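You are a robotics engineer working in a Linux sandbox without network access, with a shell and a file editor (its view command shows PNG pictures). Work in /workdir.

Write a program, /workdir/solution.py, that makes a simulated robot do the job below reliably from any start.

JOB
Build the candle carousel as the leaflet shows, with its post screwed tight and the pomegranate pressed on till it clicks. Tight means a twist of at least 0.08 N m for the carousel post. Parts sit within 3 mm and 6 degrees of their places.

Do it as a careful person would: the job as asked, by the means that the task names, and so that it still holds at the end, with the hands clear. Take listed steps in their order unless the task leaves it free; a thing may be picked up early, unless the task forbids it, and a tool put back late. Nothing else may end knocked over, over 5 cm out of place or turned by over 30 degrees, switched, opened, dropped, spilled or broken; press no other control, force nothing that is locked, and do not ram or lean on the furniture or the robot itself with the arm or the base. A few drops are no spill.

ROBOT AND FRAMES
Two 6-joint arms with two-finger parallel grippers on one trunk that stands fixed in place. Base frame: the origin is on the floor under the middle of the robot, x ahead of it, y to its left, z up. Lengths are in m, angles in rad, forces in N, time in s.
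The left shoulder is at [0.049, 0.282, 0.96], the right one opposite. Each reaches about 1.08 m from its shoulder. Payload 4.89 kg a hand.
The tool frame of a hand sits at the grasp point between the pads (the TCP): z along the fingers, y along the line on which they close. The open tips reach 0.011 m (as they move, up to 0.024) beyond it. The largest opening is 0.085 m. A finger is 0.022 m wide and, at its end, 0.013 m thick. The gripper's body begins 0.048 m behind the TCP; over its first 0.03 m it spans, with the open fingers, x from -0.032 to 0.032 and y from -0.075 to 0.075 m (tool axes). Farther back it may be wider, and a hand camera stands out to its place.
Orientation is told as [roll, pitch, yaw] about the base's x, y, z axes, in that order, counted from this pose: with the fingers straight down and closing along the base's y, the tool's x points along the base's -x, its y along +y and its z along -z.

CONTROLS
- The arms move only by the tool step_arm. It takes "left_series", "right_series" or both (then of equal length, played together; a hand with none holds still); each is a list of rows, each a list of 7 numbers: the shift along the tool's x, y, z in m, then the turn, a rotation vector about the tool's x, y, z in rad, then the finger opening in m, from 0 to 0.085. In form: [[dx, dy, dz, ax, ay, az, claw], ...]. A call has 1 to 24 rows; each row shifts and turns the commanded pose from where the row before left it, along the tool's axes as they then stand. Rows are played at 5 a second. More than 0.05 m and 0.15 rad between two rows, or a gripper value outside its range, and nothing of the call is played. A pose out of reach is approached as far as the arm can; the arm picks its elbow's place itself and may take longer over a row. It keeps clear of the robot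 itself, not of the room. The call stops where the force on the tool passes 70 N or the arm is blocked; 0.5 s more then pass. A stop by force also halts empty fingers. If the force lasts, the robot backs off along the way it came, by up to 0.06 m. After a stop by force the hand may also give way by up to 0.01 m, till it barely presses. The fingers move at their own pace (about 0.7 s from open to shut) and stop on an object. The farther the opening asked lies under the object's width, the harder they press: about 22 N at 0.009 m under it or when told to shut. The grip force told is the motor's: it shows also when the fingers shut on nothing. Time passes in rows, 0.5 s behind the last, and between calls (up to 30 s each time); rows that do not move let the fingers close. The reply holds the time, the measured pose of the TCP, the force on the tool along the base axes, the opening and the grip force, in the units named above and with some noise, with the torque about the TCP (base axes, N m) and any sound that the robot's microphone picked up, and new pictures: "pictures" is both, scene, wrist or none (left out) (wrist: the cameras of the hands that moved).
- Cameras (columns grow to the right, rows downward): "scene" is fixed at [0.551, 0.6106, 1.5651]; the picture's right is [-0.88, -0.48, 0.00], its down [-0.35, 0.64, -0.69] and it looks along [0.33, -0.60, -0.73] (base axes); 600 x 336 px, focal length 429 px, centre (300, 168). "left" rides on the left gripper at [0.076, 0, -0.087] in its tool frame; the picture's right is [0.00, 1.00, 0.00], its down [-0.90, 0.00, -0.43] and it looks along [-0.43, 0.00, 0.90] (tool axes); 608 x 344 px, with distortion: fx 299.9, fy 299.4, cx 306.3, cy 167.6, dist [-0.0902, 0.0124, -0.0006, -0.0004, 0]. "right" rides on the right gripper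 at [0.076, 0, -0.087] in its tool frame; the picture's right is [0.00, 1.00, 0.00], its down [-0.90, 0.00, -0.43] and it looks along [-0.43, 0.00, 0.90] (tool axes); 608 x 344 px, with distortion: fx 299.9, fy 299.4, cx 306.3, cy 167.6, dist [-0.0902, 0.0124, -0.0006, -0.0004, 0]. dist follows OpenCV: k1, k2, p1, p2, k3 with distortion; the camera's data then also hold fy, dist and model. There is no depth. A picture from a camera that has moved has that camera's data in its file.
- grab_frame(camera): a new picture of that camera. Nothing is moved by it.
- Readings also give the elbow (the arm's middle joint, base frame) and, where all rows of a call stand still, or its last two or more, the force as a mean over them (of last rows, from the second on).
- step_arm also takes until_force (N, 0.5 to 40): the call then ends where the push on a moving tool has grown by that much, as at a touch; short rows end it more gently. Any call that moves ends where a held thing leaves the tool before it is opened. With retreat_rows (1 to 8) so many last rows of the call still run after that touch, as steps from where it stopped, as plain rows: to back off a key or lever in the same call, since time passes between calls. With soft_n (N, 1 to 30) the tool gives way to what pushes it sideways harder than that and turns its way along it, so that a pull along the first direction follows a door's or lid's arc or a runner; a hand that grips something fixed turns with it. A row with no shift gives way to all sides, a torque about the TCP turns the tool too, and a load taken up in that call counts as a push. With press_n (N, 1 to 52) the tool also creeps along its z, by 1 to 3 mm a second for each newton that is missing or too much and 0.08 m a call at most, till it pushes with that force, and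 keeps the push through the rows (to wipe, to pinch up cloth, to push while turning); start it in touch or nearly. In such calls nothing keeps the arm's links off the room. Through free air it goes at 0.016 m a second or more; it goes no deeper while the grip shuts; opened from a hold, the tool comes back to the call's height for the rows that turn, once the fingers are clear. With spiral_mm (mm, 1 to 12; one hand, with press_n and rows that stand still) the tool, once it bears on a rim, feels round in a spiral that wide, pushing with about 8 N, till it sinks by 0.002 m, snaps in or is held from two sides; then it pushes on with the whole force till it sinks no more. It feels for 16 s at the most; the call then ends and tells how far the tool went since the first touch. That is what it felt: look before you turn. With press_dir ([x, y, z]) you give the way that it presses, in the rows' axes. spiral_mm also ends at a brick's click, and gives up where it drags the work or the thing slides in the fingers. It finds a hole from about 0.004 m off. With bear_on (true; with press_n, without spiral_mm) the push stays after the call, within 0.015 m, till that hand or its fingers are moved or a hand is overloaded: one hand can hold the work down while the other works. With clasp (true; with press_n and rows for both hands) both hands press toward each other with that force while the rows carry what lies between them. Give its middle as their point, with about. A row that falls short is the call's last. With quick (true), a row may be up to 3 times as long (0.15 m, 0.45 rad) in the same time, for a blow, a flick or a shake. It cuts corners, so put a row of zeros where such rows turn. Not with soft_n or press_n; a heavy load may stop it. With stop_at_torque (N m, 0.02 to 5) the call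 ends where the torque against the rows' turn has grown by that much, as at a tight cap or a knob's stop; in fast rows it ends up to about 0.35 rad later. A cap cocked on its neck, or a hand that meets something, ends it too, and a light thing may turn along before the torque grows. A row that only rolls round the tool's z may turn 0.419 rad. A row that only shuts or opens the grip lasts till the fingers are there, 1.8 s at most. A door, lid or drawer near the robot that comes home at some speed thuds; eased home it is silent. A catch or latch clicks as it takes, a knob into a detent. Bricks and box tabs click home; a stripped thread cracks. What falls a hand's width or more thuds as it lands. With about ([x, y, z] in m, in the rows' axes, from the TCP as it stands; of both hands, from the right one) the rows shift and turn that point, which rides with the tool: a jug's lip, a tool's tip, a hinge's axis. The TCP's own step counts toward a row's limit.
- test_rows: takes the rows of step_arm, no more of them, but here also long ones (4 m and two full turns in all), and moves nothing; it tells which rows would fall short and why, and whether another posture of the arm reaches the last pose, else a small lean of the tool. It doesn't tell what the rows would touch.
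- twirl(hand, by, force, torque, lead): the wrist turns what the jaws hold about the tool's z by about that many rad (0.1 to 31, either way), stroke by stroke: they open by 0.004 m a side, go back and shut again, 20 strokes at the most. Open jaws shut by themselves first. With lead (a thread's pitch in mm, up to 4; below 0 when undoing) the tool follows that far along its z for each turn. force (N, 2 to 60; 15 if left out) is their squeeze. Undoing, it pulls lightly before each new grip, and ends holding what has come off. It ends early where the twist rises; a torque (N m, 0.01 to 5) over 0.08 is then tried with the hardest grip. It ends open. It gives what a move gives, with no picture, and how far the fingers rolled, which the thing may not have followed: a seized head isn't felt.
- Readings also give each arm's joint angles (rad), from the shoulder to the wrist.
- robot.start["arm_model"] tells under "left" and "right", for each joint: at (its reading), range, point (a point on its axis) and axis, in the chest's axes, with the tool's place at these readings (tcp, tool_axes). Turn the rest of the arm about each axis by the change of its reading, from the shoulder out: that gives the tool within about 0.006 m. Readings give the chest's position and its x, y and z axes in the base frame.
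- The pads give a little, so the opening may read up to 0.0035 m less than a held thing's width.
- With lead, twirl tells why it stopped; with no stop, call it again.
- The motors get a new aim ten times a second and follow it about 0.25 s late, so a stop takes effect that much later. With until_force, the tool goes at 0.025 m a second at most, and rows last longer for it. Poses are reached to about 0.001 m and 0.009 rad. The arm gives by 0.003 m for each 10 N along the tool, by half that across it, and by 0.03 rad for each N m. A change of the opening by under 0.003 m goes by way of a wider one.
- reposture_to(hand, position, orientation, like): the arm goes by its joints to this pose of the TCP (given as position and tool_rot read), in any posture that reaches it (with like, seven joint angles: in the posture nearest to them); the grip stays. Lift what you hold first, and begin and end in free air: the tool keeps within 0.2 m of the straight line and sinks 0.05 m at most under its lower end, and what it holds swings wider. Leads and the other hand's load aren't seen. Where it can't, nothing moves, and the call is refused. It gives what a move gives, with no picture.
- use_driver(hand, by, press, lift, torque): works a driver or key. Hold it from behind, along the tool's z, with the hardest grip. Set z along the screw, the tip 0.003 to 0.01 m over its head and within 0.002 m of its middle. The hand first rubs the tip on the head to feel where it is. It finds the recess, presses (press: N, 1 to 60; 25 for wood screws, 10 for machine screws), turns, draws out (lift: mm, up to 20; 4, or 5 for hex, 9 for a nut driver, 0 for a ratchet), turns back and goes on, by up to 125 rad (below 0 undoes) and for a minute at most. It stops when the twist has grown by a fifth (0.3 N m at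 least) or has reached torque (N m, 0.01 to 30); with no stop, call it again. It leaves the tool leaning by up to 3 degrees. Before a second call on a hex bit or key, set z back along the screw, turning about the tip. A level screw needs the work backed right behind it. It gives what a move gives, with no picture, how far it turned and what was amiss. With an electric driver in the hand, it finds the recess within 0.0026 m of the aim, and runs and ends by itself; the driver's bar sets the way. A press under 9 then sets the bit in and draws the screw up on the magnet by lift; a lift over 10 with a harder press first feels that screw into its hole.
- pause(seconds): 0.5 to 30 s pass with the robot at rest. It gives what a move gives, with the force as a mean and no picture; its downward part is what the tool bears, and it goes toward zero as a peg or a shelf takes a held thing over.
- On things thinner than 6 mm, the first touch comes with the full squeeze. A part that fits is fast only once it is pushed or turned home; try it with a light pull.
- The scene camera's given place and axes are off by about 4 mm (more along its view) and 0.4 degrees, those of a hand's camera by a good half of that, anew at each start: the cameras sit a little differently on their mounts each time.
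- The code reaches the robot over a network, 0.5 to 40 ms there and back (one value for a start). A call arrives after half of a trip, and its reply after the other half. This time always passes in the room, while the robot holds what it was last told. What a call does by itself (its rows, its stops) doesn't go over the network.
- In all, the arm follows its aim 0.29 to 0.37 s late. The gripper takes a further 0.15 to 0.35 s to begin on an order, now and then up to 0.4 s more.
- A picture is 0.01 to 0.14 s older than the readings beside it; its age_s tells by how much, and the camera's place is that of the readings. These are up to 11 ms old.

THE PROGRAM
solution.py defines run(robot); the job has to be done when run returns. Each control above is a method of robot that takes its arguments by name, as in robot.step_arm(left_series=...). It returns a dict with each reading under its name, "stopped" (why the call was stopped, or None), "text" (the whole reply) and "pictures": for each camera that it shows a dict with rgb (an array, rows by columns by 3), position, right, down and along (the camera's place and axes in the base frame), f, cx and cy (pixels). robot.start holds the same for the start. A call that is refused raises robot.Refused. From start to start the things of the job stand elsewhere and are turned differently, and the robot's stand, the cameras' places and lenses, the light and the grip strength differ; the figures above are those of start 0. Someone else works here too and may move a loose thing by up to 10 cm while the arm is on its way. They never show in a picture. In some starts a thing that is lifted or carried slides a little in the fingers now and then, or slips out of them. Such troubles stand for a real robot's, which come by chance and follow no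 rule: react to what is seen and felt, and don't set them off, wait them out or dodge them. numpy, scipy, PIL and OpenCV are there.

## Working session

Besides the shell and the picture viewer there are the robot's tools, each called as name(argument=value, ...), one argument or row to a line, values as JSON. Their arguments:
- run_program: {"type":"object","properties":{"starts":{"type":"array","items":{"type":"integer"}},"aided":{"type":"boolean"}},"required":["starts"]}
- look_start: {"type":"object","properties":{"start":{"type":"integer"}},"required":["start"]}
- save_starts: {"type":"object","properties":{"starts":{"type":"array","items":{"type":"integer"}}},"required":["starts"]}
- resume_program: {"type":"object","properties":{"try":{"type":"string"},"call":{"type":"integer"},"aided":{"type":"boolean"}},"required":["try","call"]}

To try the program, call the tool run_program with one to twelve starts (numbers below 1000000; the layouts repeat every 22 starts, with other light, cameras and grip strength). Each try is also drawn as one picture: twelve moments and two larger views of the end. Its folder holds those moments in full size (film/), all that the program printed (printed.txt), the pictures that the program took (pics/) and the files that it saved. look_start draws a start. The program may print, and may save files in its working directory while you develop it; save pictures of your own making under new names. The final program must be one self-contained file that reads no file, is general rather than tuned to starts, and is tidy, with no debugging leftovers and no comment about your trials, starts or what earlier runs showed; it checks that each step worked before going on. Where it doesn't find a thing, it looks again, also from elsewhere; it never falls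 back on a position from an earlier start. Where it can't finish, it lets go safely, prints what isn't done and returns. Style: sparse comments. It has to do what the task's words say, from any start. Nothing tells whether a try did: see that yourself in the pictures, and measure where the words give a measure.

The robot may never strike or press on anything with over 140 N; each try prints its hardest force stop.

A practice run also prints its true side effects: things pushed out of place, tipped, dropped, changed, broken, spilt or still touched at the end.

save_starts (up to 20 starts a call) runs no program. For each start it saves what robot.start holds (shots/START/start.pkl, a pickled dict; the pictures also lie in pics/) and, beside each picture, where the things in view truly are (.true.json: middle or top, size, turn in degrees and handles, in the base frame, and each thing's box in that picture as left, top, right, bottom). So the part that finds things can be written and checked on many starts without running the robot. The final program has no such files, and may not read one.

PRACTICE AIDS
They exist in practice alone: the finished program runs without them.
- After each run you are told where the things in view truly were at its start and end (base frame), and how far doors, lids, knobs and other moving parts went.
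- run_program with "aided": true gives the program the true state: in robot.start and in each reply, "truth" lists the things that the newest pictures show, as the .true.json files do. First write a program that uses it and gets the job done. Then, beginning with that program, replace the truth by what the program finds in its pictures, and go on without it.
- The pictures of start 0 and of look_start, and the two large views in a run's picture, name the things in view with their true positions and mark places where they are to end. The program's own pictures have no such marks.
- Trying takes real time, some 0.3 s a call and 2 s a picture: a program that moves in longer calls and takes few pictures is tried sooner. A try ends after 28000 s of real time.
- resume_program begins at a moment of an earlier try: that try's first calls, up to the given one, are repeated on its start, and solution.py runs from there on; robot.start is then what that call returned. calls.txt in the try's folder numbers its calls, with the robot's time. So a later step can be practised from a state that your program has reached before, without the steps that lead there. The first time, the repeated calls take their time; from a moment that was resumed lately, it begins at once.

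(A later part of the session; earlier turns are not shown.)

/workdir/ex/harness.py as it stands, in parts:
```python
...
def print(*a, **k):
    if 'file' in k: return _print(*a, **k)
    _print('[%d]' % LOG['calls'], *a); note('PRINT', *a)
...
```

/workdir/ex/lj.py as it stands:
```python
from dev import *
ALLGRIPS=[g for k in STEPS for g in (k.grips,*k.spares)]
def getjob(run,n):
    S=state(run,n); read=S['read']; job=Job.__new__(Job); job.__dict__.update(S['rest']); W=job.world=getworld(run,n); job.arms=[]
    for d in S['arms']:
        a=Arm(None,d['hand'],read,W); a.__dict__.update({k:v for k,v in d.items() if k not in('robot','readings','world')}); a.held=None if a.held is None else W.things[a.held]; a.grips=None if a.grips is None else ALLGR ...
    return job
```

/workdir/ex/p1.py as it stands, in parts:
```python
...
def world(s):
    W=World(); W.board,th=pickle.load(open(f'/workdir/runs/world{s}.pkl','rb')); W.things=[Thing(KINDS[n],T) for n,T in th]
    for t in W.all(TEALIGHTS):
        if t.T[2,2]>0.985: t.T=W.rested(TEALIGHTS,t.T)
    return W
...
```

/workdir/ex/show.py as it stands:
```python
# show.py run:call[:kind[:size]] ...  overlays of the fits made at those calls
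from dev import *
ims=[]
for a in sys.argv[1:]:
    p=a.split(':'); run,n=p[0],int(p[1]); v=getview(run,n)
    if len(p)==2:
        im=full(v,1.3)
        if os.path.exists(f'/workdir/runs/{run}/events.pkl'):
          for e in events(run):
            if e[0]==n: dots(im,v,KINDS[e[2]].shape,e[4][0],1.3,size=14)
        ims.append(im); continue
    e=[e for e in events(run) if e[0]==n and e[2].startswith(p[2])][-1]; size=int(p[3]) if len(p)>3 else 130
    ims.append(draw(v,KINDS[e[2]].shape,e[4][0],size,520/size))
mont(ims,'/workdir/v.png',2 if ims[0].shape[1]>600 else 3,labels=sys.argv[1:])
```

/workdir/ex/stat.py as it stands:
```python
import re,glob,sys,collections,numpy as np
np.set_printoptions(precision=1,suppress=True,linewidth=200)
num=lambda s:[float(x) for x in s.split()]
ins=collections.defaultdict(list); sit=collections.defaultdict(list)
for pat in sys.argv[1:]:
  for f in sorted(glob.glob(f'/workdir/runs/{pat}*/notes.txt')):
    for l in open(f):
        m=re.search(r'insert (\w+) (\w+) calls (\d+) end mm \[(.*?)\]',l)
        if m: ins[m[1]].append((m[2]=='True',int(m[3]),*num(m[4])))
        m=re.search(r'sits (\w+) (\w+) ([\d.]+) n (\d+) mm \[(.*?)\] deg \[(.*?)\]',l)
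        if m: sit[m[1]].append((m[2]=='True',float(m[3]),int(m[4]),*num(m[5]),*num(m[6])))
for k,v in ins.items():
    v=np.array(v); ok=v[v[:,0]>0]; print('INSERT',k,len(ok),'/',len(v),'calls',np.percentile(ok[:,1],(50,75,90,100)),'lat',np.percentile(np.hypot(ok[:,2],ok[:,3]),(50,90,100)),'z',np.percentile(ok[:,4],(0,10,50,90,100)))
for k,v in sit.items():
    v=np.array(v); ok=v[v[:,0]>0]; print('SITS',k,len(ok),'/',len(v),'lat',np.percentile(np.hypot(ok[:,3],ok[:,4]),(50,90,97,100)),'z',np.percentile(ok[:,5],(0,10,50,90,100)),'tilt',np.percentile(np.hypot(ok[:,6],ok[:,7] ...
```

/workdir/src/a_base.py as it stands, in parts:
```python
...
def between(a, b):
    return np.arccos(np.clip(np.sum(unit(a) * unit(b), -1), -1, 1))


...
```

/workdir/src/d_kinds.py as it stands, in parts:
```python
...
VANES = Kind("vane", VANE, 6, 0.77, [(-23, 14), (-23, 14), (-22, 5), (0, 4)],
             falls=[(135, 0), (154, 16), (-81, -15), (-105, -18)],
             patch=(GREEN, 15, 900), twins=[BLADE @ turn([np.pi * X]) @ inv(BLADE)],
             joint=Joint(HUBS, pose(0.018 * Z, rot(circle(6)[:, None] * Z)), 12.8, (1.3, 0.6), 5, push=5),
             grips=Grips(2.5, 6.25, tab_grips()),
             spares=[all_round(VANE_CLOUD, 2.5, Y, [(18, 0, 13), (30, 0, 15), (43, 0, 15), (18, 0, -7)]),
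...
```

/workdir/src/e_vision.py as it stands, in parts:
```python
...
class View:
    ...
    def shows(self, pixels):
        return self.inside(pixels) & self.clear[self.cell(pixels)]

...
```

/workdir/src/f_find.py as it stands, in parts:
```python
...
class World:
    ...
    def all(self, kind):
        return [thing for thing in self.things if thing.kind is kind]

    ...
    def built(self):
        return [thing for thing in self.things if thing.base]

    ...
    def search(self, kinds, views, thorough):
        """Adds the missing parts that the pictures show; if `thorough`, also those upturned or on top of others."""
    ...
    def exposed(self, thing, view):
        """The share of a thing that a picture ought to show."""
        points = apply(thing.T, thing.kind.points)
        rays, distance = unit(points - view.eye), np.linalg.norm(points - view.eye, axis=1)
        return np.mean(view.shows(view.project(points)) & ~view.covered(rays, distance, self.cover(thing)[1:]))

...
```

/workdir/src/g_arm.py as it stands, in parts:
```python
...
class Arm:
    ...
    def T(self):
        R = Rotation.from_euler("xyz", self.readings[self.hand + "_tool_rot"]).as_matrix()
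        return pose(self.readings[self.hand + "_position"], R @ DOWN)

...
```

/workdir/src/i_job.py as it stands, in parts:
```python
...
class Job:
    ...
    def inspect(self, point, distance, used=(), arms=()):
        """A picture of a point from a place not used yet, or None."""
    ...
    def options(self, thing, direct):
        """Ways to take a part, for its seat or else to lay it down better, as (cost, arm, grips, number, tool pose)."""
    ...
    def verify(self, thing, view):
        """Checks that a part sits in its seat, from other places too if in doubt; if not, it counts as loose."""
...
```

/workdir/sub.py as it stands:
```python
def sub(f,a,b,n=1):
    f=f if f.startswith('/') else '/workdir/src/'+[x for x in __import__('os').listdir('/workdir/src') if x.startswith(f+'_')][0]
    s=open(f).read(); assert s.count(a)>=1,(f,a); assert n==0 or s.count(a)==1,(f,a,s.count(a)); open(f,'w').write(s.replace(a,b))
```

```bash
cd /workdir; python - <<'E'
from sub import sub
sub('i','''        """Checks all that is built against pictures from two sides."""
        views, foot = [], self.world.foot
        for point in (foot.centre + 0.14 * Z, foot.centre):
            view = self.inspect(point, 0.3, views)
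            if view:
                views.append(view)
                for thing in self.world.built():
                    if self.world.exposed(thing, view) > 0.6:
                        self.verify(thing, view)
''','''        """Checks once more the parts that a picture of the finished carousel shows."""
        view = self.inspect(self.world.foot.centre + 0.14 * Z, 0.3)
        for thing in self.world.built():
            if view and thing.base and self.world.exposed(thing, view) > 0.6:
                self.verify(thing, view)
''')
E
python ex/stat.py 031; for s in 115 117; do echo == $s; grep -v "load\|track\|sits" runs/031_start$s/notes.txt | cut -c1-130 | awk -F'[][]' '$2>=120' | head -52; done
```

```text
INSERT post 12 / 12 calls [ 6.   6.2 16.  48. ] lat [0.5 1.  1.2] z [3.4 3.8 4.2 4.4 6. ]
INSERT tealight 47 / 47 calls [ 6.   6.  11.4 14. ] lat [0.7 1.  1.7] z [-1.5 -0.2  0.1  0.7  1.4]
INSERT hub 12 / 12 calls [6. 6. 6. 6.] lat [0.3 0.6 1.2] z [-0.1 -0.1  0.   0.2  0.2]
INSERT vane 72 / 72 calls [ 6.  6.  9. 12.] lat [0.6 1.1 1.8] z [-1.8 -1.  -0.3  0.5  1.3]
INSERT pomegranate 12 / 12 calls [6. 6. 6. 6.] lat [0.5 1.1 1.1] z [-0.6 -0.6 -0.2 -0.   0.2]
SITS post 24 / 24 lat [0.8 1.8 2.  2.2] z [-1.1 -0.7  0.1  0.6  0.7] tilt [0.2 0.7 1.2]
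SITS tealight 54 / 54 lat [0.6 1.3 1.5 2. ] z [-0.9 -0.7 -0.2  0.5  1.3] tilt [0.6 4.3 7.7]
SITS hub 12 / 12 lat [0.5 0.7 1.3 1.6] z [-0.7 -0.6 -0.3  0.1  0.5] tilt [0.6 0.8 0.9]
SITS vane 144 / 146 lat [1.4 2.9 3.8 4.5] z [-2.1 -0.9 -0.1  0.7  1.4] tilt [1.3 2.3 5.3]
SITS pomegranate 24 / 24 lat [0.6 1.3 1.8 2.1] z [-1.4 -1.2 -0.2  0.2  0.3] tilt [0.9 1.8 2.4]
== 115
[134]   insert hub True calls 6 end mm [ 0.5  0.2 -0.1] deg [-0.2 -0.4  0.3]
[136] take vane [ 0.739 -0.095  0.748] tilt 27 left set 0 grip 37 pitch 0 skew 0.2 lean 18
[137]   refit vane True offset 1.3 tilt 27
[160]   insert vane True calls 12 end mm [ 0.2  1.1 -0.1] deg [-0.1  0.1 -0. ]
[162] take vane [0.657 0.172 0.748] tilt 21 left set 0 grip 16 pitch 15 skew 0.0 lean 14
[163]   refit vane True offset 1.6 tilt 22
[166]   refit vane True offset 0.5 tilt 22
[166] PRINT the fingers met something on their way to a vane
[166] take vane [ 0.68  -0.187  0.759] tilt 4 left set 0 grip 36 pitch 0 skew 0.0 lean 4
[167]   refit vane True offset 1.6 tilt 4
[180]   insert vane True calls 4 end mm [-0.  -0.4 -1. ] deg [ 0.1 -0.1 -0.2]
[182] take vane [0.868 0.247 0.748] tilt 27 left set 0 grip 36 pitch 0 skew 0.0 lean 27
[183]   refit vane True offset 1.0 tilt 28
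[200]   insert vane True calls 6 end mm [-0.1 -0.2 -0.1] deg [ 0.2 -0.2 -0.2]
[202] take vane [ 0.729 -0.286  0.748] tilt 29 right set 0 grip 36 pitch 0 skew 0.0 lean 29
[204]   refit vane True offset 0.8 tilt 29
[219]   insert vane True calls 6 end mm [ 0.4  0.  -0.6] deg [-0.1 -0.3 -0.2]
[221] take vane [0.825 0.373 0.744] tilt 25 left set 0 grip 37 pitch 0 skew 0.2 lean 14
[223]   refit vane True offset 1.9 tilt 24
[238]   insert vane True calls 6 end mm [-0.2  0.2 -0.2] deg [ 0.   0.1 -0.3]
[240] take vane [0.656 0.172 0.747] tilt 22 left set 0 grip 38 pitch 0 skew 0.4 lean 18
[242]   refit vane True offset 2.2 tilt 21
[258]   insert vane True calls 6 end mm [-0.  -0.2  0.2] deg [-0.1 -0.1 -0.2]
[260] take pomegranate [ 0.818 -0.094  0.765] tilt 0 right set 0 grip 3 pitch -15 skew 0.0 lean 15
[262]   refit pomegranate True offset 0.7 tilt 0
[276] heard: snap
[276]   insert pomegranate True calls 6 end mm [ 0.7  0.5 -0.6] deg [ 0.   0.  -0.4]
[280] PRINT The carousel is built.
[280] PRINT cpu 115 s, time 762.5
== 117
[127]   insert hub True calls 6 end mm [-0.1  0.2  0.1] deg [ 0.3  0.1 -0.2]
[129] take vane [ 0.905 -0.071  0.749] tilt 28 right set 0 grip 37 pitch 0 skew 0.2 lean 19
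[131]   refit vane True offset 1.1 tilt 27
[146]   insert vane True calls 6 end mm [ 0.1 -0.  -0.5] deg [-0.3 -0.   0. ]
[148] take vane [ 0.809 -0.186  0.761] tilt 4 right set 0 grip 36 pitch 0 skew 0.0 lean 4
[149]   refit vane True offset 0.8 tilt 4
[161]   insert vane True calls 3 end mm [ 0.1  0.3 -1. ] deg [-0.1 -0.2 -0.1]
[163] take vane [0.866 0.237 0.749] tilt 28 left set 0 grip 37 pitch 0 skew 0.2 lean 19
[165]   refit vane True offset 1.4 tilt 28
[179]   insert vane True calls 6 end mm [ 0.3  0.2 -1.2] deg [-0.2 -0.2 -0.1]
[181] take vane [ 0.658 -0.22   0.743] tilt 24 right set 0 grip 37 pitch 0 skew 0.2 lean 13
[183]   refit vane True offset 1.1 tilt 24
[195]   insert vane True calls 4 end mm [ 0.2  0.  -0.4] deg [ 0.2  0.2 -0.2]
[197] take vane [0.818 0.337 0.748] tilt 26 left set 0 grip 36 pitch 0 skew 0.0 lean 26
[199]   refit vane True offset 1.1 tilt 27
[211]   insert vane True calls 3 end mm [ 0.4  1.6 -0.9] deg [ 0.1 -0.2 -0.3]
[213] take vane [0.611 0.255 0.748] tilt 109 left set 2 grip 54 pitch 145 skew 0.0 lean 33
[215]   refit vane True offset 1.3 tilt 107
[221] lay_down vane
[226]   refit vane False offset 0.0 tilt 47
[226] look_around ['vane'] 1
[228]   found vane [0.682 0.302 0.753] tilt 82 merit 1.09
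[228] take vane [0.682 0.302 0.753] tilt 82 left set 2 grip 39 pitch 123 skew 0.0 lean 55
[230]   refit vane True offset 3.3 tilt 83
[236] lay_down vane
[240]   refit vane False offset 0.0 tilt 44
[240] look_around ['vane'] 1
[241]   found vane [0.694 0.295 0.754] tilt 82 merit 1.11
[241] take vane [0.694 0.295 0.754] tilt 82 left set 2 grip 55 pitch 123 skew 0.0 lean 55
[243]   refit vane True offset 1.4 tilt 81
[248] lay_down vane
[252]   refit vane False offset 0.0 tilt 44
[252] look_around ['vane'] 1
[253]   found vane [0.689 0.304 0.754] tilt 82 merit 1.12
[253] take vane [0.689 0.304 0.754] tilt 82 left set 2 grip 39 pitch 123 skew 0.0 lean 55
[255]   refit vane True offset 3.4 tilt 83
[261] lay_down vane
[265]   refit vane False offset 0.0 tilt 44
[265] look_around ['vane'] 1
[266]   found vane [0.696 0.298 0.754] tilt 82 merit 1.09
[266] take vane [0.696 0.298 0.754] tilt 82 left set 2 grip 55 pitch 123 skew 0.0 lean 55
[268]   refit vane True offset 2.3 tilt 82
[275] lay_down vane
[279]   refit vane False offset 0.0 tilt 45
[279] look_around ['vane'] 1
[280]   found vane [0.696 0.298 0.753] tilt 82 merit 1.10
[280] take vane [0.696 0.298 0.753] tilt 82 left set 2 grip 55 pitch 123 skew 0.0 lean 55
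[281]   refit vane True offset 2.1 tilt 80
[287] lay_down vane
[291]   refit vane False offset 0.0 tilt 44
[291] look_around ['vane'] 1
[292]   found vane [0.675 0.303 0.749] tilt 28 merit 1.01
```

```bash
cd /workdir; for s in 120 121 122 124 125; do echo == $s; grep -v "load\|track\|sits" runs/031_start$s/notes.txt | grep -B3 -A5 slipped | cut -c1-130; done
```

```text
== 120
[151]   insert vane True calls 6 end mm [-0.2 -0.6  0.1] deg [-0.2 -0.1 -0. ]
[153] take vane [0.681 0.247 0.759] tilt 3 left set 0 grip 36 pitch 0 skew 0.0 lean 3
[155]   refit vane True offset 1.5 tilt 4
[163] PRINT a vane slipped out of the fingers
[163] look_around ['vane'] 1
[165]   found vane [0.7   0.207 0.76 ] tilt 23 merit 1.09
[165] take vane [0.7   0.207 0.76 ] tilt 23 left set 0 grip 45 pitch 15 skew 0.2 lean 16
[166]   refit vane True offset 1.1 tilt 24
[181]   insert vane True calls 6 end mm [ 0.4  0.2 -0.7] deg [-0.2 -0.   0.3]
== 121
[124]   insert tealight True calls 6 end mm [ 0.4  0.2 -0.1] deg [-0.2  0.2  0. ]
[126] take hub [0.966 0.311 0.744] tilt 9 left set 0 grip 1 pitch -15 skew 0.0 lean 6
[130]   refit hub True offset 2.6 tilt 10
[138] PRINT a hub slipped out of the fingers
[138] look_around ['hub'] 1
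[139]   found hub [0.979 0.306 0.739] tilt 0 merit 0.84
[139] take hub [0.979 0.306 0.739] tilt 0 left set 0 grip 1 pitch -15 skew 0.0 lean 15
[140]   refit hub True offset 0.3 tilt 0
[154]   insert hub True calls 6 end mm [ 0.  -0.3  0. ] deg [-0.1 -0.2  0.3]
== 122
[76]   insert tealight True calls 5 end mm [ 1.  -0.1  0.3] deg [-0.3 -0.  -0.1]
[78] take tealight [0.806 0.152 0.747] tilt 0 right set 0 grip 1 pitch -20 skew 0.0 lean 20
[79]   refit tealight True offset 1.3 tilt 0
[91] PRINT a tealight slipped out of the fingers
[91] look_around ['tealight'] 1
[92]   found tealight [ 0.693 -0.106  0.765] tilt 0 merit 1.01
[92] take tealight [0.656 0.232 0.747] tilt 0 right set 0 grip 2 pitch -10 skew 0.0 lean 10
[93]   refit tealight True offset 0.8 tilt 0
[107]   insert tealight True calls 5 end mm [0.5 0.5 0. ] deg [ 0.1 -0.1 -0.1]
== 124
[196]   insert vane True calls 6 end mm [ 0.1  0.7 -0.9] deg [ 0.2 -0.2  0.2]
[198] take vane [0.798 0.344 0.748] tilt 26 left set 0 grip 44 pitch 15 skew 0.0 lean 22
[200]   refit vane True offset 1.2 tilt 27
[209] PRINT a vane slipped out of the fingers
[209] look_around ['vane'] 1
[210]   found vane [0.807 0.345 0.749] tilt 27 merit 1.02
[210] take vane [ 0.762 -0.29   0.749] tilt 27 left set 0 grip 44 pitch 15 skew 0.0 lean 23
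[212]   refit vane True offset 1.5 tilt 28
[229]   insert vane True calls 6 end mm [ 0.5 -0.2 -0.5] deg [ 0.1 -0.  -0.2]
== 125
[260]   refit pomegranate True offset 7.0 tilt 77
[260] take pomegranate [ 0.741 -0.307  0.751] tilt 77 right set 0 grip 0 pitch -60 skew 0.0 lean 17
[262]   refit pomegranate True offset 0.8 tilt 77
[268] PRINT a pomegranate slipped out of the fingers
[268] look_around ['pomegranate'] 1
[269]   found pomegranate [ 0.762 -0.318  0.751] tilt 77 merit 1.37
[269] take pomegranate [ 0.762 -0.318  0.751] tilt 77 right set 0 grip 0 pitch -60 skew 0.0 lean 18
[270]   refit pomegranate True offset 0.1 tilt 77
[286] heard: snap
```

```bash
cd /workdir; grep -H "insert post" runs/031*/notes.txt | cut -c6-120 | sort -k7 -n | tail -3; f=$(grep -l "insert post True calls 48" runs/031*/notes.txt); head -30 $f | cut -c1-150; awk '$1>=17 && $1<=70' $(dirname $f)/moves.txt | cut -c1-130
```

```text
031_start124/notes.txt:[27]   insert post True calls 6 end mm [-0.9 -0.2  3.9] deg [0.  0.1 0.1]
031_start125/notes.txt:[27]   insert post True calls 6 end mm [ 0.1 -0.5  4.2] deg [-0.2 -0.1 -0.3]
031_start126/notes.txt:[30]   insert post True calls 7 end mm [-0.2  0.7  6. ] deg [-0.1 -0.   0.1]
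[10] take post [0.895 0.03  0.817] tilt 0 left set 0 grip 1 pitch -15 skew 0.0 lean 15
[11]   refit post True offset 2.5 tilt 0
[18]   load 0.74 0.74 0.63 0.74 mm [ 2.3 -0.2 -1.4] deg [ 0.1  1.3 -0. ]
[19]   load 0.69 0.70 0.72 0.72 mm [ 0. -0. -0.] deg [-0.  0.  0.]
[19]   track foot True 0.57 n 305 mm [0.2 0.3 0. ] deg [ 0.   0.  -0.1]
[20]   load 0.72 0.73 0.76 0.76 mm [-0.  0.  0.] deg [-0.  0.  0.]
[26]   load 0.75 0.73 0.76 0.75 mm [ 0.  0. -0.] deg [-0.  0.  0.]
[32]   load 0.77 0.75 0.74 0.75 mm [ 0.  0. -0.] deg [-0.  0.  0.]
[38]   load 0.77 0.75 0.76 0.76 mm [ 0. -0. -0.] deg [-0.  0.  0.]
[44]   load 0.76 0.75 0.77 0.77 mm [ 0. -0. -0.] deg [-0.  0.  0.]
[50]   load 0.76 0.77 0.79 0.80 mm [ 0.  0. -0.] deg [-0.  0.  0.]
[56]   load 0.77 0.77 0.77 0.76 mm [-0.  0.  0.] deg [-0.  0.  0.]
[62]   load(felt) 0.76 0.77 0.75 0.72 mm [-0.6 -0.   0.2] deg [-0. -0.  0.]
[68]   insert post True calls 48 end mm [-0.2 -0.6  3.4] deg [ 0.2 -0.1 -0.1]
[70]   sits post True 0.86 n 131 mm [-0.7  0.3 -0.4] deg [ 0.1 -0.1 -1.5]
[71]   track foot True 0.64 n 182 mm [-1.4  0.6 -0. ] deg [0.  0.  0.1]
[78]   track foot True 0.64 n 181 mm [-0.5  0.1 -0. ] deg [ 0.   0.  -0.4]
[78]   sits post True 0.71 n 94 mm [ 1.7 -0.3 -0.9] deg [0.1 0.6 0.6]
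[78] take tealight [ 0.739 -0.091  0.747] tilt 0 left set 0 grip 2 pitch -10 skew 0.0 lean 10
[79]   refit tealight True offset 0.4 tilt 0
[86]   load 0.95 0.95 0.96 0.94 mm [ 0.2 -0.  -0. ] deg [-0. -0.  0.]
[87]   load 0.96 0.96 0.94 0.95 mm [ 0.  0. -0.] deg [-0. -0.  0.]
[87]   track foot True 0.62 n 312 mm [ 1. -0.  0.] deg [ 0.  -0.   0.9]
[88]   load 0.93 0.93 0.92 0.93 mm [-0. -0.  0.] deg [-0. -0.  0.]
[94]   insert tealight True calls 6 end mm [-0.3  0.9  0. ] deg [-0.1  0.   0. ]
[96]   sits tealight True 0.98 n 98 mm [ 0.1  0.1 -0.7] deg [-0.4  0.3  1.7]
[96] take tealight [0.733 0.163 0.747] tilt 0 left set 0 grip 4 pitch 10 skew 0.0 lean 10
[97]   refit tealight True offset 1.2 tilt 0
[105]   load 0.77 0.50 0.79 0.81 mm [0.2 0.1 0. ] deg [-0.  0.  0.]
[106]   load 0.83 0.00 0.82 0.81 mm [0. 0. 0.] deg [-0.  0. -0.]
17 step_arm left 4 {} t 70.0 [0.8944, 0.0311, 0.922] F [0.3, 0.2, 0.1] w 0.0159 
18 step_arm left 7 {'pictures': 'wrist'} t 72.2 [0.7434, 0.0795, 0.9162] F [0.6, 0.4, -0.8] w 0.0159 
19 step_arm left 5 {'pictures': 'wrist'} t 74.6 [0.7105, -0.0184, 0.9163] F [-0.6, 0.9, -0.9] w 0.0159 
20 step_arm left 4 {'pictures': 'wrist'} t 77.7 [0.7282, 0.032, 0.9181] F [1.1, 0.3, -0.8] w 0.0159 
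21 step_arm left 9 {'until_force': 3} t 80.9 [0.727, 0.0323, 0.8896] F [0.1, -0.6, -0.7] w 0.0159 
22 step_arm left 4 {'until_force': 3} t 82.3 [0.727, 0.0323, 0.8892] F [-0.5, -0.7, -0.8] w 0.0159 
23 step_arm left 4 {'until_force': 3} t 83.7 [0.7277, 0.0311, 0.8891] F [0.0, -0.7, -1.3] w 0.0159 
24 step_arm left 4 {'until_force': 3} t 85.1 [0.7267, 0.0308, 0.8888] F [-0.5, -0.7, 0.1] w 0.0159 
25 step_arm left 6 {'until_force': 2} t 86.5 [0.7274, 0.0311, 0.8869] F [0.0, 0.2, 0.4] w 0.0159 stopped in row 4 (left hand): the
26 step_arm left 4 {'pictures': 'wrist'} t 87.9 [0.7273, 0.031, 0.8917] F [-0.1, -1.0, -0.1] w 0.0159 
27 step_arm left 4 {'until_force': 3} t 90.2 [0.7259, 0.0309, 0.8885] F [-0.4, -0.7, -1.3] w 0.0159 
28 step_arm left 4 {'until_force': 3} t 91.6 [0.7262, 0.0313, 0.8878] F [0.1, 0.3, -0.4] w 0.0159 
29 step_arm left 4 {'until_force': 3} t 93.0 [0.7254, 0.032, 0.8887] F [0.1, 0.3, -0.8] w 0.0159 
30 step_arm left 4 {'until_force': 3} t 94.4 [0.7265, 0.0298, 0.8881] F [0.6, -0.4, -0.2] w 0.0159 
31 step_arm left 6 {'until_force': 2} t 95.7 [0.7266, 0.0304, 0.8865] F [-0.6, 0.3, -0.6] w 0.0159 stopped in row 4 (left hand): t
32 step_arm left 4 {'pictures': 'wrist'} t 97.1 [0.7262, 0.0309, 0.892] F [0.1, 0.2, 0.3] w 0.0159 
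33 step_arm left 4 {'until_force': 3} t 99.4 [0.7276, 0.0319, 0.8897] F [-0.4, -0.3, -0.5] w 0.0159 
34 step_arm left 4 {'until_force': 3} t 100.8 [0.7284, 0.0308, 0.8887] F [-0.3, -0.4, -0.3] w 0.0159 
35 step_arm left 4 {'until_force': 3} t 102.2 [0.7284, 0.0308, 0.8887] F [0.0, -0.6, -0.6] w 0.0159 
36 step_arm left 4 {'until_force': 3} t 103.6 [0.7279, 0.0317, 0.889] F [0.8, 0.1, -0.8] w 0.0159 
37 step_arm left 6 {'until_force': 2} t 105.0 [0.7285, 0.0316, 0.8864] F [-0.6, -0.3, 0.6] w 0.0159 stopped in row 5 (left hand): 
38 step_arm left 4 {'pictures': 'wrist'} t 106.4 [0.7292, 0.0322, 0.8923] F [-0.2, 0.8, 0.0] w 0.0159 
39 step_arm left 4 {'until_force': 3} t 108.6 [0.7271, 0.0319, 0.889] F [-0.4, -0.3, -0.6] w 0.0159 
40 step_arm left 4 {'until_force': 3} t 110.0 [0.7272, 0.0318, 0.8879] F [1.5, 0.7, -0.1] w 0.0159 
41 step_arm left 4 {'until_force': 3} t 111.3 [0.7269, 0.0328, 0.8891] F [0.7, -0.4, -0.2] w 0.0159 
42 step_arm left 4 {'until_force': 3} t 112.8 [0.728, 0.0331, 0.8885] F [-0.5, 1.0, -0.6] w 0.0159 
43 step_arm left 6 {'until_force': 2} t 114.4 [0.7275, 0.0324, 0.8862] F [0.3, -0.6, -0.2] w 0.0159 stopped in row 6 (left hand): 
44 step_arm left 4 {'pictures': 'wrist'} t 115.8 [0.7272, 0.0326, 0.8924] F [-0.3, -0.3, -0.3] w 0.0159 
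45 step_arm left 4 {'until_force': 3} t 117.8 [0.7276, 0.0303, 0.8884] F [0.3, -0.3, -1.1] w 0.0159 
46 step_arm left 4 {'until_force': 3} t 119.2 [0.7264, 0.0308, 0.8891] F [0.0, -0.1, -1.4] w 0.0159 
47 step_arm left 4 {'until_force': 3} t 120.6 [0.7271, 0.0309, 0.8895] F [0.5, -0.1, -0.1] w 0.0159 
48 step_arm left 4 {'until_force': 3} t 122.0 [0.7276, 0.0299, 0.8886] F [0.0, -0.1, 0.2] w 0.0159 
49 step_arm left 6 {'until_force': 2} t 123.5 [0.7268, 0.0295, 0.8861] F [1.0, -0.3, -0.5] w 0.0159 stopped in row 5 (left hand): 
50 step_arm left 4 {'pictures': 'wrist'} t 124.9 [0.7267, 0.0297, 0.892] F [1.3, 0.4, -1.0] w 0.0159 
51 step_arm left 4 {'until_force': 3} t 127.1 [0.7252, 0.0309, 0.8885] F [0.0, -0.4, -0.1] w 0.0159 
52 step_arm left 4 {'until_force': 3} t 128.5 [0.7252, 0.0308, 0.8882] F [0.9, -0.1, -0.4] w 0.0159 
53 step_arm left 4 {'until_force': 3} t 129.8 [0.7251, 0.031, 0.8888] F [-0.1, 0.4, -0.6] w 0.0159 
54 step_arm left 4 {'until_force': 3} t 131.2 [0.7251, 0.0312, 0.8897] F [0.3, 0.0, -1.0] w 0.0159 
55 step_arm left 6 {'until_force': 2} t 132.9 [0.7253, 0.0315, 0.886] F [0.8, -0.4, -1.0] w 0.0159 stopped in row 6 (left hand): t
56 step_arm left 4 {'pictures': 'wrist'} t 134.3 [0.7246, 0.0307, 0.8919] F [0.6, -0.6, -0.5] w 0.0159 
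57 step_arm left 4 {'until_force': 3} t 136.6 [0.7292, 0.0319, 0.8892] F [0.4, -0.2, -0.2] w 0.0159 
58 step_arm left 4 {'until_force': 3} t 137.9 [0.7287, 0.0306, 0.8888] F [0.0, 0.0, -0.7] w 0.0159 
59 step_arm left 4 {'until_force': 3} t 139.3 [0.7297, 0.0313, 0.8893] F [0.1, -1.0, 0.1] w 0.0159 
60 step_arm left 4 {'until_force': 3} t 140.7 [0.7297, 0.0313, 0.8889] F [0.0, 1.0, -0.2] w 0.0159 
61 step_arm left 6 {'until_force': 2} t 141.8 [0.7296, 0.0313, 0.8883] F [-0.2, -0.4, 0.5] w 0.0159 stopped in row 3 (left hand): 
62 step_arm left 4 {'pictures': 'wrist'} t 143.2 [0.7296, 0.0315, 0.8931] F [0.1, -0.3, -0.8] w 0.0159 
63 step_arm left 4 {'until_force': 3} t 145.4 [0.7259, 0.0314, 0.8897] F [0.8, 0.1, -0.1] w 0.0159 
64 step_arm left 4 {'until_force': 3} t 146.8 [0.7271, 0.0311, 0.8905] F [-0.1, -0.9, -0.6] w 0.0159 
65 step_arm left 4 {'until_force': 3} t 148.2 [0.7265, 0.0322, 0.89] F [0.1, 1.0, -1.0] w 0.0159 
66 step_arm left 4 {'until_force': 3} t 149.6 [0.7264, 0.0309, 0.8907] F [-0.3, 0.0, -1.1] w 0.0159 
67 step_arm left 6 {'until_force': 2} t 151.4 [0.7256, 0.0312, 0.8842] F [0.7, -0.5, -0.2] w 0.0159 
68 step_arm left 8 {'until_force': 8} t 153.3 [0.7277, 0.031, 0.8813] F [3.4, -0.2, -0.4] w 0.0159 stopped in row 7 (left hand): t
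69 step_arm left 2 {} t 155.6 [0.728, 0.0309, 0.8812] F [-0.1, 0.3, 0.7] w 0.0223 
70 step_arm left 7 {'pictures': 'wrist'} t 157.6 [0.7122, 0.036, 0.9343] F [-0.8, -0.4, -0.9] w 0.0223 
```

```bash
cd /workdir/ex; cat > t9.py <<'E'
from lj import *
job=getjob('031_start117',241); W=job.world
t=[t for t in W.all(VANES) if not t.base][0]; print(t.centre, Rotation.from_matrix(t.T[:3,:3]).as_euler('xyz',degrees=True))
for c,arm,G,k,tool in job.options(t,False)[:30]:
    lean=np.degrees(np.arccos(np.clip(-VANES.rests[:,2]@G.after[k,:3,2],-1,1)))
    print('%.2f'%c,arm.hand,[VANES.grips,*VANES.spares].index(G),k,'pick lean %.0f'%np.degrees(between(tool[:3,2],-Z)),'lay leans',lean.round())
E
timeout 100 python t9.py; timeout 60 python show.py 031_start117:243 031_start117:252 031_start117:255 031_start117:265 && echo ok
```

```text
[0.694 0.295 0.754] [-81.398 -15.953 -88.354]
1.85 left 2 55 pick lean 55 lay leans [ 82.  82.  88. 107.]
1.87 left 2 39 pick lean 55 lay leans [ 82.  82.  88. 107.]
1.95 left 2 54 pick lean 43 lay leans [ 86.  86.  89. 110.]
1.96 left 2 40 pick lean 43 lay leans [ 86.  86.  89. 110.]
2.11 left 2 41 pick lean 34 lay leans [ 89.  89.  90. 112.]
2.12 left 2 53 pick lean 34 lay leans [ 89.  89.  90. 112.]
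2.27 left 2 42 pick lean 30 lay leans [ 93.  93.  91. 112.]
2.29 left 2 69 pick lean 30 lay leans [ 93.  93.  91. 112.]
2.37 left 2 43 pick lean 31 lay leans [ 96.  96.  93. 111.]
2.40 left 2 68 pick lean 31 lay leans [ 96.  96.  93. 111.]
2.56 left 2 44 pick lean 39 lay leans [ 99.  99.  94. 108.]
2.61 left 2 67 pick lean 39 lay leans [ 99.  99.  94. 108.]
2.62 left 2 78 pick lean 30 lay leans [ 93.  93.  91. 112.]
2.64 left 2 107 pick lean 30 lay leans [ 93.  93.  91. 112.]
2.72 left 7 55 pick lean 55 lay leans [ 82.  82.  88. 107.]
2.74 left 7 39 pick lean 55 lay leans [ 82.  82.  88. 107.]
2.76 left 2 77 pick lean 34 lay leans [ 89.  89.  90. 112.]
2.77 left 2 89 pick lean 34 lay leans [ 89.  89.  90. 112.]
2.85 left 7 54 pick lean 43 lay leans [ 86.  86.  89. 110.]
2.85 left 7 40 pick lean 43 lay leans [ 86.  86.  89. 110.]
2.88 left 2 79 pick lean 31 lay leans [ 96.  96.  93. 111.]
2.89 left 2 90 pick lean 43 lay leans [ 86.  86.  89. 110.]
2.90 left 2 76 pick lean 43 lay leans [ 86.  86.  89. 110.]
2.92 left 2 106 pick lean 31 lay leans [ 96.  96.  93. 111.]
3.08 left 2 91 pick lean 55 lay leans [ 82.  82.  88. 107.]
3.09 left 2 75 pick lean 55 lay leans [ 82.  82.  88. 107.]
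3.10 left 7 41 pick lean 34 lay leans [ 89.  89.  90. 112.]
3.11 left 7 53 pick lean 34 lay leans [ 89.  89.  90. 112.]
3.27 left 7 42 pick lean 30 lay leans [ 93.  93.  91. 112.]
3.29 left 7 69 pick lean 30 lay leans [ 93.  93.  91. 112.]
ok
```

View /workdir/v.png

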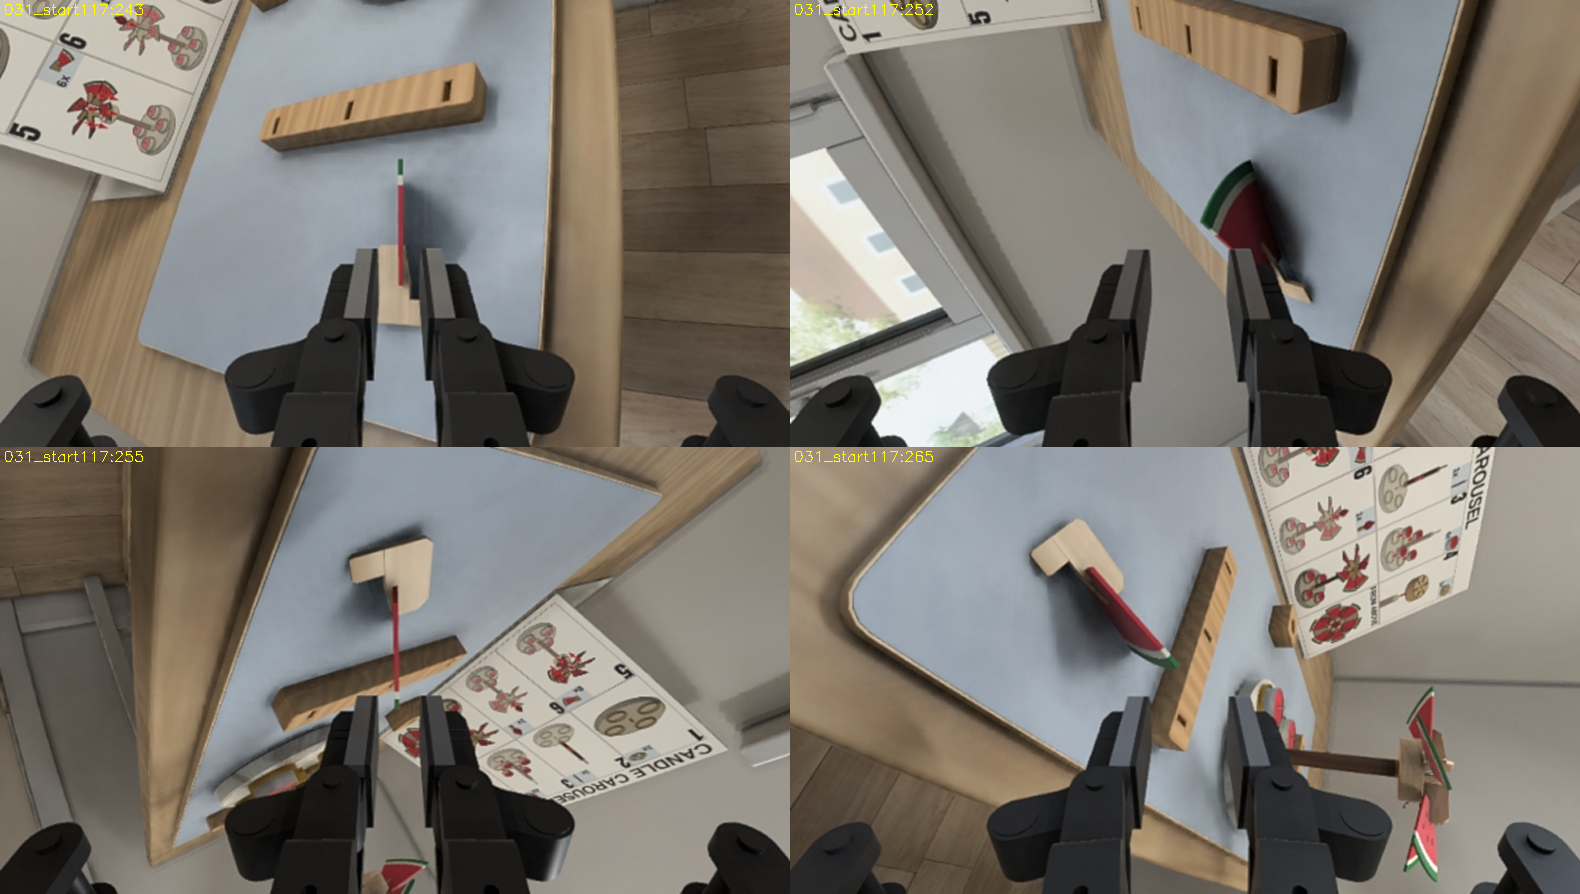

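```bash
cd /workdir; cat > ex/lays.py <<'E'
import re,glob,sys
for f in sorted(glob.glob('/workdir/runs/0[23]*/notes.txt')):
    if f.split('/')[-2][:3]<'021': continue
    L=[l.strip() for l in open(f)]; take=None
    for i,l in enumerate(L):
        if ' take ' in l: take=l
        if 'lay_down vane' in l and ' set 0 ' not in take:
            m=re.search(r'tilt (\d+) (\w+) set (\d+) grip (\d+).*lean (\d+)',take); res=[]
            for x in L[i+1:i+6]:
                if 'refit vane' in x or 'found vane' in x: res.append(re.search(r'tilt (\d+)',x)[1]+('' if 'False' not in x else '?'))
                if ' take ' in x: break
            print(f.split('/')[-2],l.split()[0],'from',m[1],m[2],'set',m[3],'grip',m[4],'->',res)
E
python ex/lays.py | awk '$4>60'
```

```text
023_start51 [243] from 110 left set 2 grip 54 -> ['47?', '28']
023_start53 [253] from 89 right set 2 grip 53 -> ['49?', '82']
023_start53 [264] from 82 right set 2 grip 53 -> ['49?', '82']
023_start53 [276] from 82 right set 2 grip 54 -> ['47?', '28']
027_start3 [373] from 151 left set 1 grip 61 -> ['45?', '27']
027_start3 [400] from 151 left set 1 grip 61 -> ['46?', '27', '27']
027_start7 [1562] from 109 left set 2 grip 54 -> ['47?', '82', '82']
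027_start7 [1631] from 134 left set 5 grip 43 -> ['41?', '27']
031_start117 [221] from 109 left set 2 grip 54 -> ['47?', '82']
031_start117 [236] from 82 left set 2 grip 39 -> ['44?', '82']
031_start117 [248] from 82 left set 2 grip 55 -> ['44?', '82']
031_start117 [261] from 82 left set 2 grip 39 -> ['44?', '82']
031_start117 [275] from 82 left set 2 grip 55 -> ['45?', '82']
031_start117 [287] from 82 left set 2 grip 55 -> ['44?', '28']
031_start119 [227] from 89 right set 2 grip 69 -> ['48?', '28']
```

```bash
cd /workdir; ls; ls src ex; wc -l src/*; cat make.sh
```

```text
__pycache__
ex
make.sh
mont.py
old
pics
runs
shots
solution.py
src
start0
sub.py
top.txt
truth.py
v.png
v2.png
ex:
ba.py
ba2.py
ba3.py
ba4.py
ba5.py
ba6.py
c1.py
c2.py
c3.py
d1.py
dev.py
drop.py
drop2.py
e1.py
e2.py
e3.py
e4.py
e5.py
e6.py
e7.py
f1.py
f2.py
fake.py
g1.pkl
g1.py
g2.py
g3.py
g4.py
g5.py
geom.py
harness.py
lays.py
ld.py
lib.py
lj.py
lp.py
mc.py
mc1.txt
mcs.py
mcv.py
models.py
mounts.pkl
n.sh
o1.txt
o2.txt
p1.py
p2.py
p3.py
padT.pkl
padT2.pkl
padT3.pkl
q1.py
q2.py
q3.py
q4.py
q5.py
q6.py
r1.py
s1.py
s2.py
show.py
stat.py
t.py
t1.py
t10.py
t2.py
t3.py
t4.py
t5.py
t6.py
t7.py
t8.py
t9.py
unused.py
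vh.py
w1.py
x1.py

src:
a_base.py
b_shape.py
c_parts.py
d_kinds.py
e_vision.py
f_find.py
g_arm.py
h_plan.py
i_job.py
  109 src/a_base.py
  131 src/b_shape.py
   65 src/c_parts.py
  189 src/d_kinds.py
  197 src/e_vision.py
  364 src/f_find.py
  195 src/g_arm.py
  207 src/h_plan.py
  422 src/i_job.py
 1879 total
#!/bin/bash
# make.sh [final] | make.sh dev [state.pkl] [extra.py]
cd /workdir
python - <<'P'
import glob
open('solution.py','w').write('\n\n\n'.join(open(f).read().strip('\n') for f in sorted(glob.glob('src/[a-y]_*.py')))+'\n')
P
if [ "$1" != final ]; then cat ex/harness.py >> solution.py
 if [ -n "$2" ] && [ "$2" != - ]; then echo "RESUME='$2'" >> solution.py; fi
 if [ -n "$3" ]; then cat $3 >> solution.py; fi
fi
python -m py_compile solution.py
```

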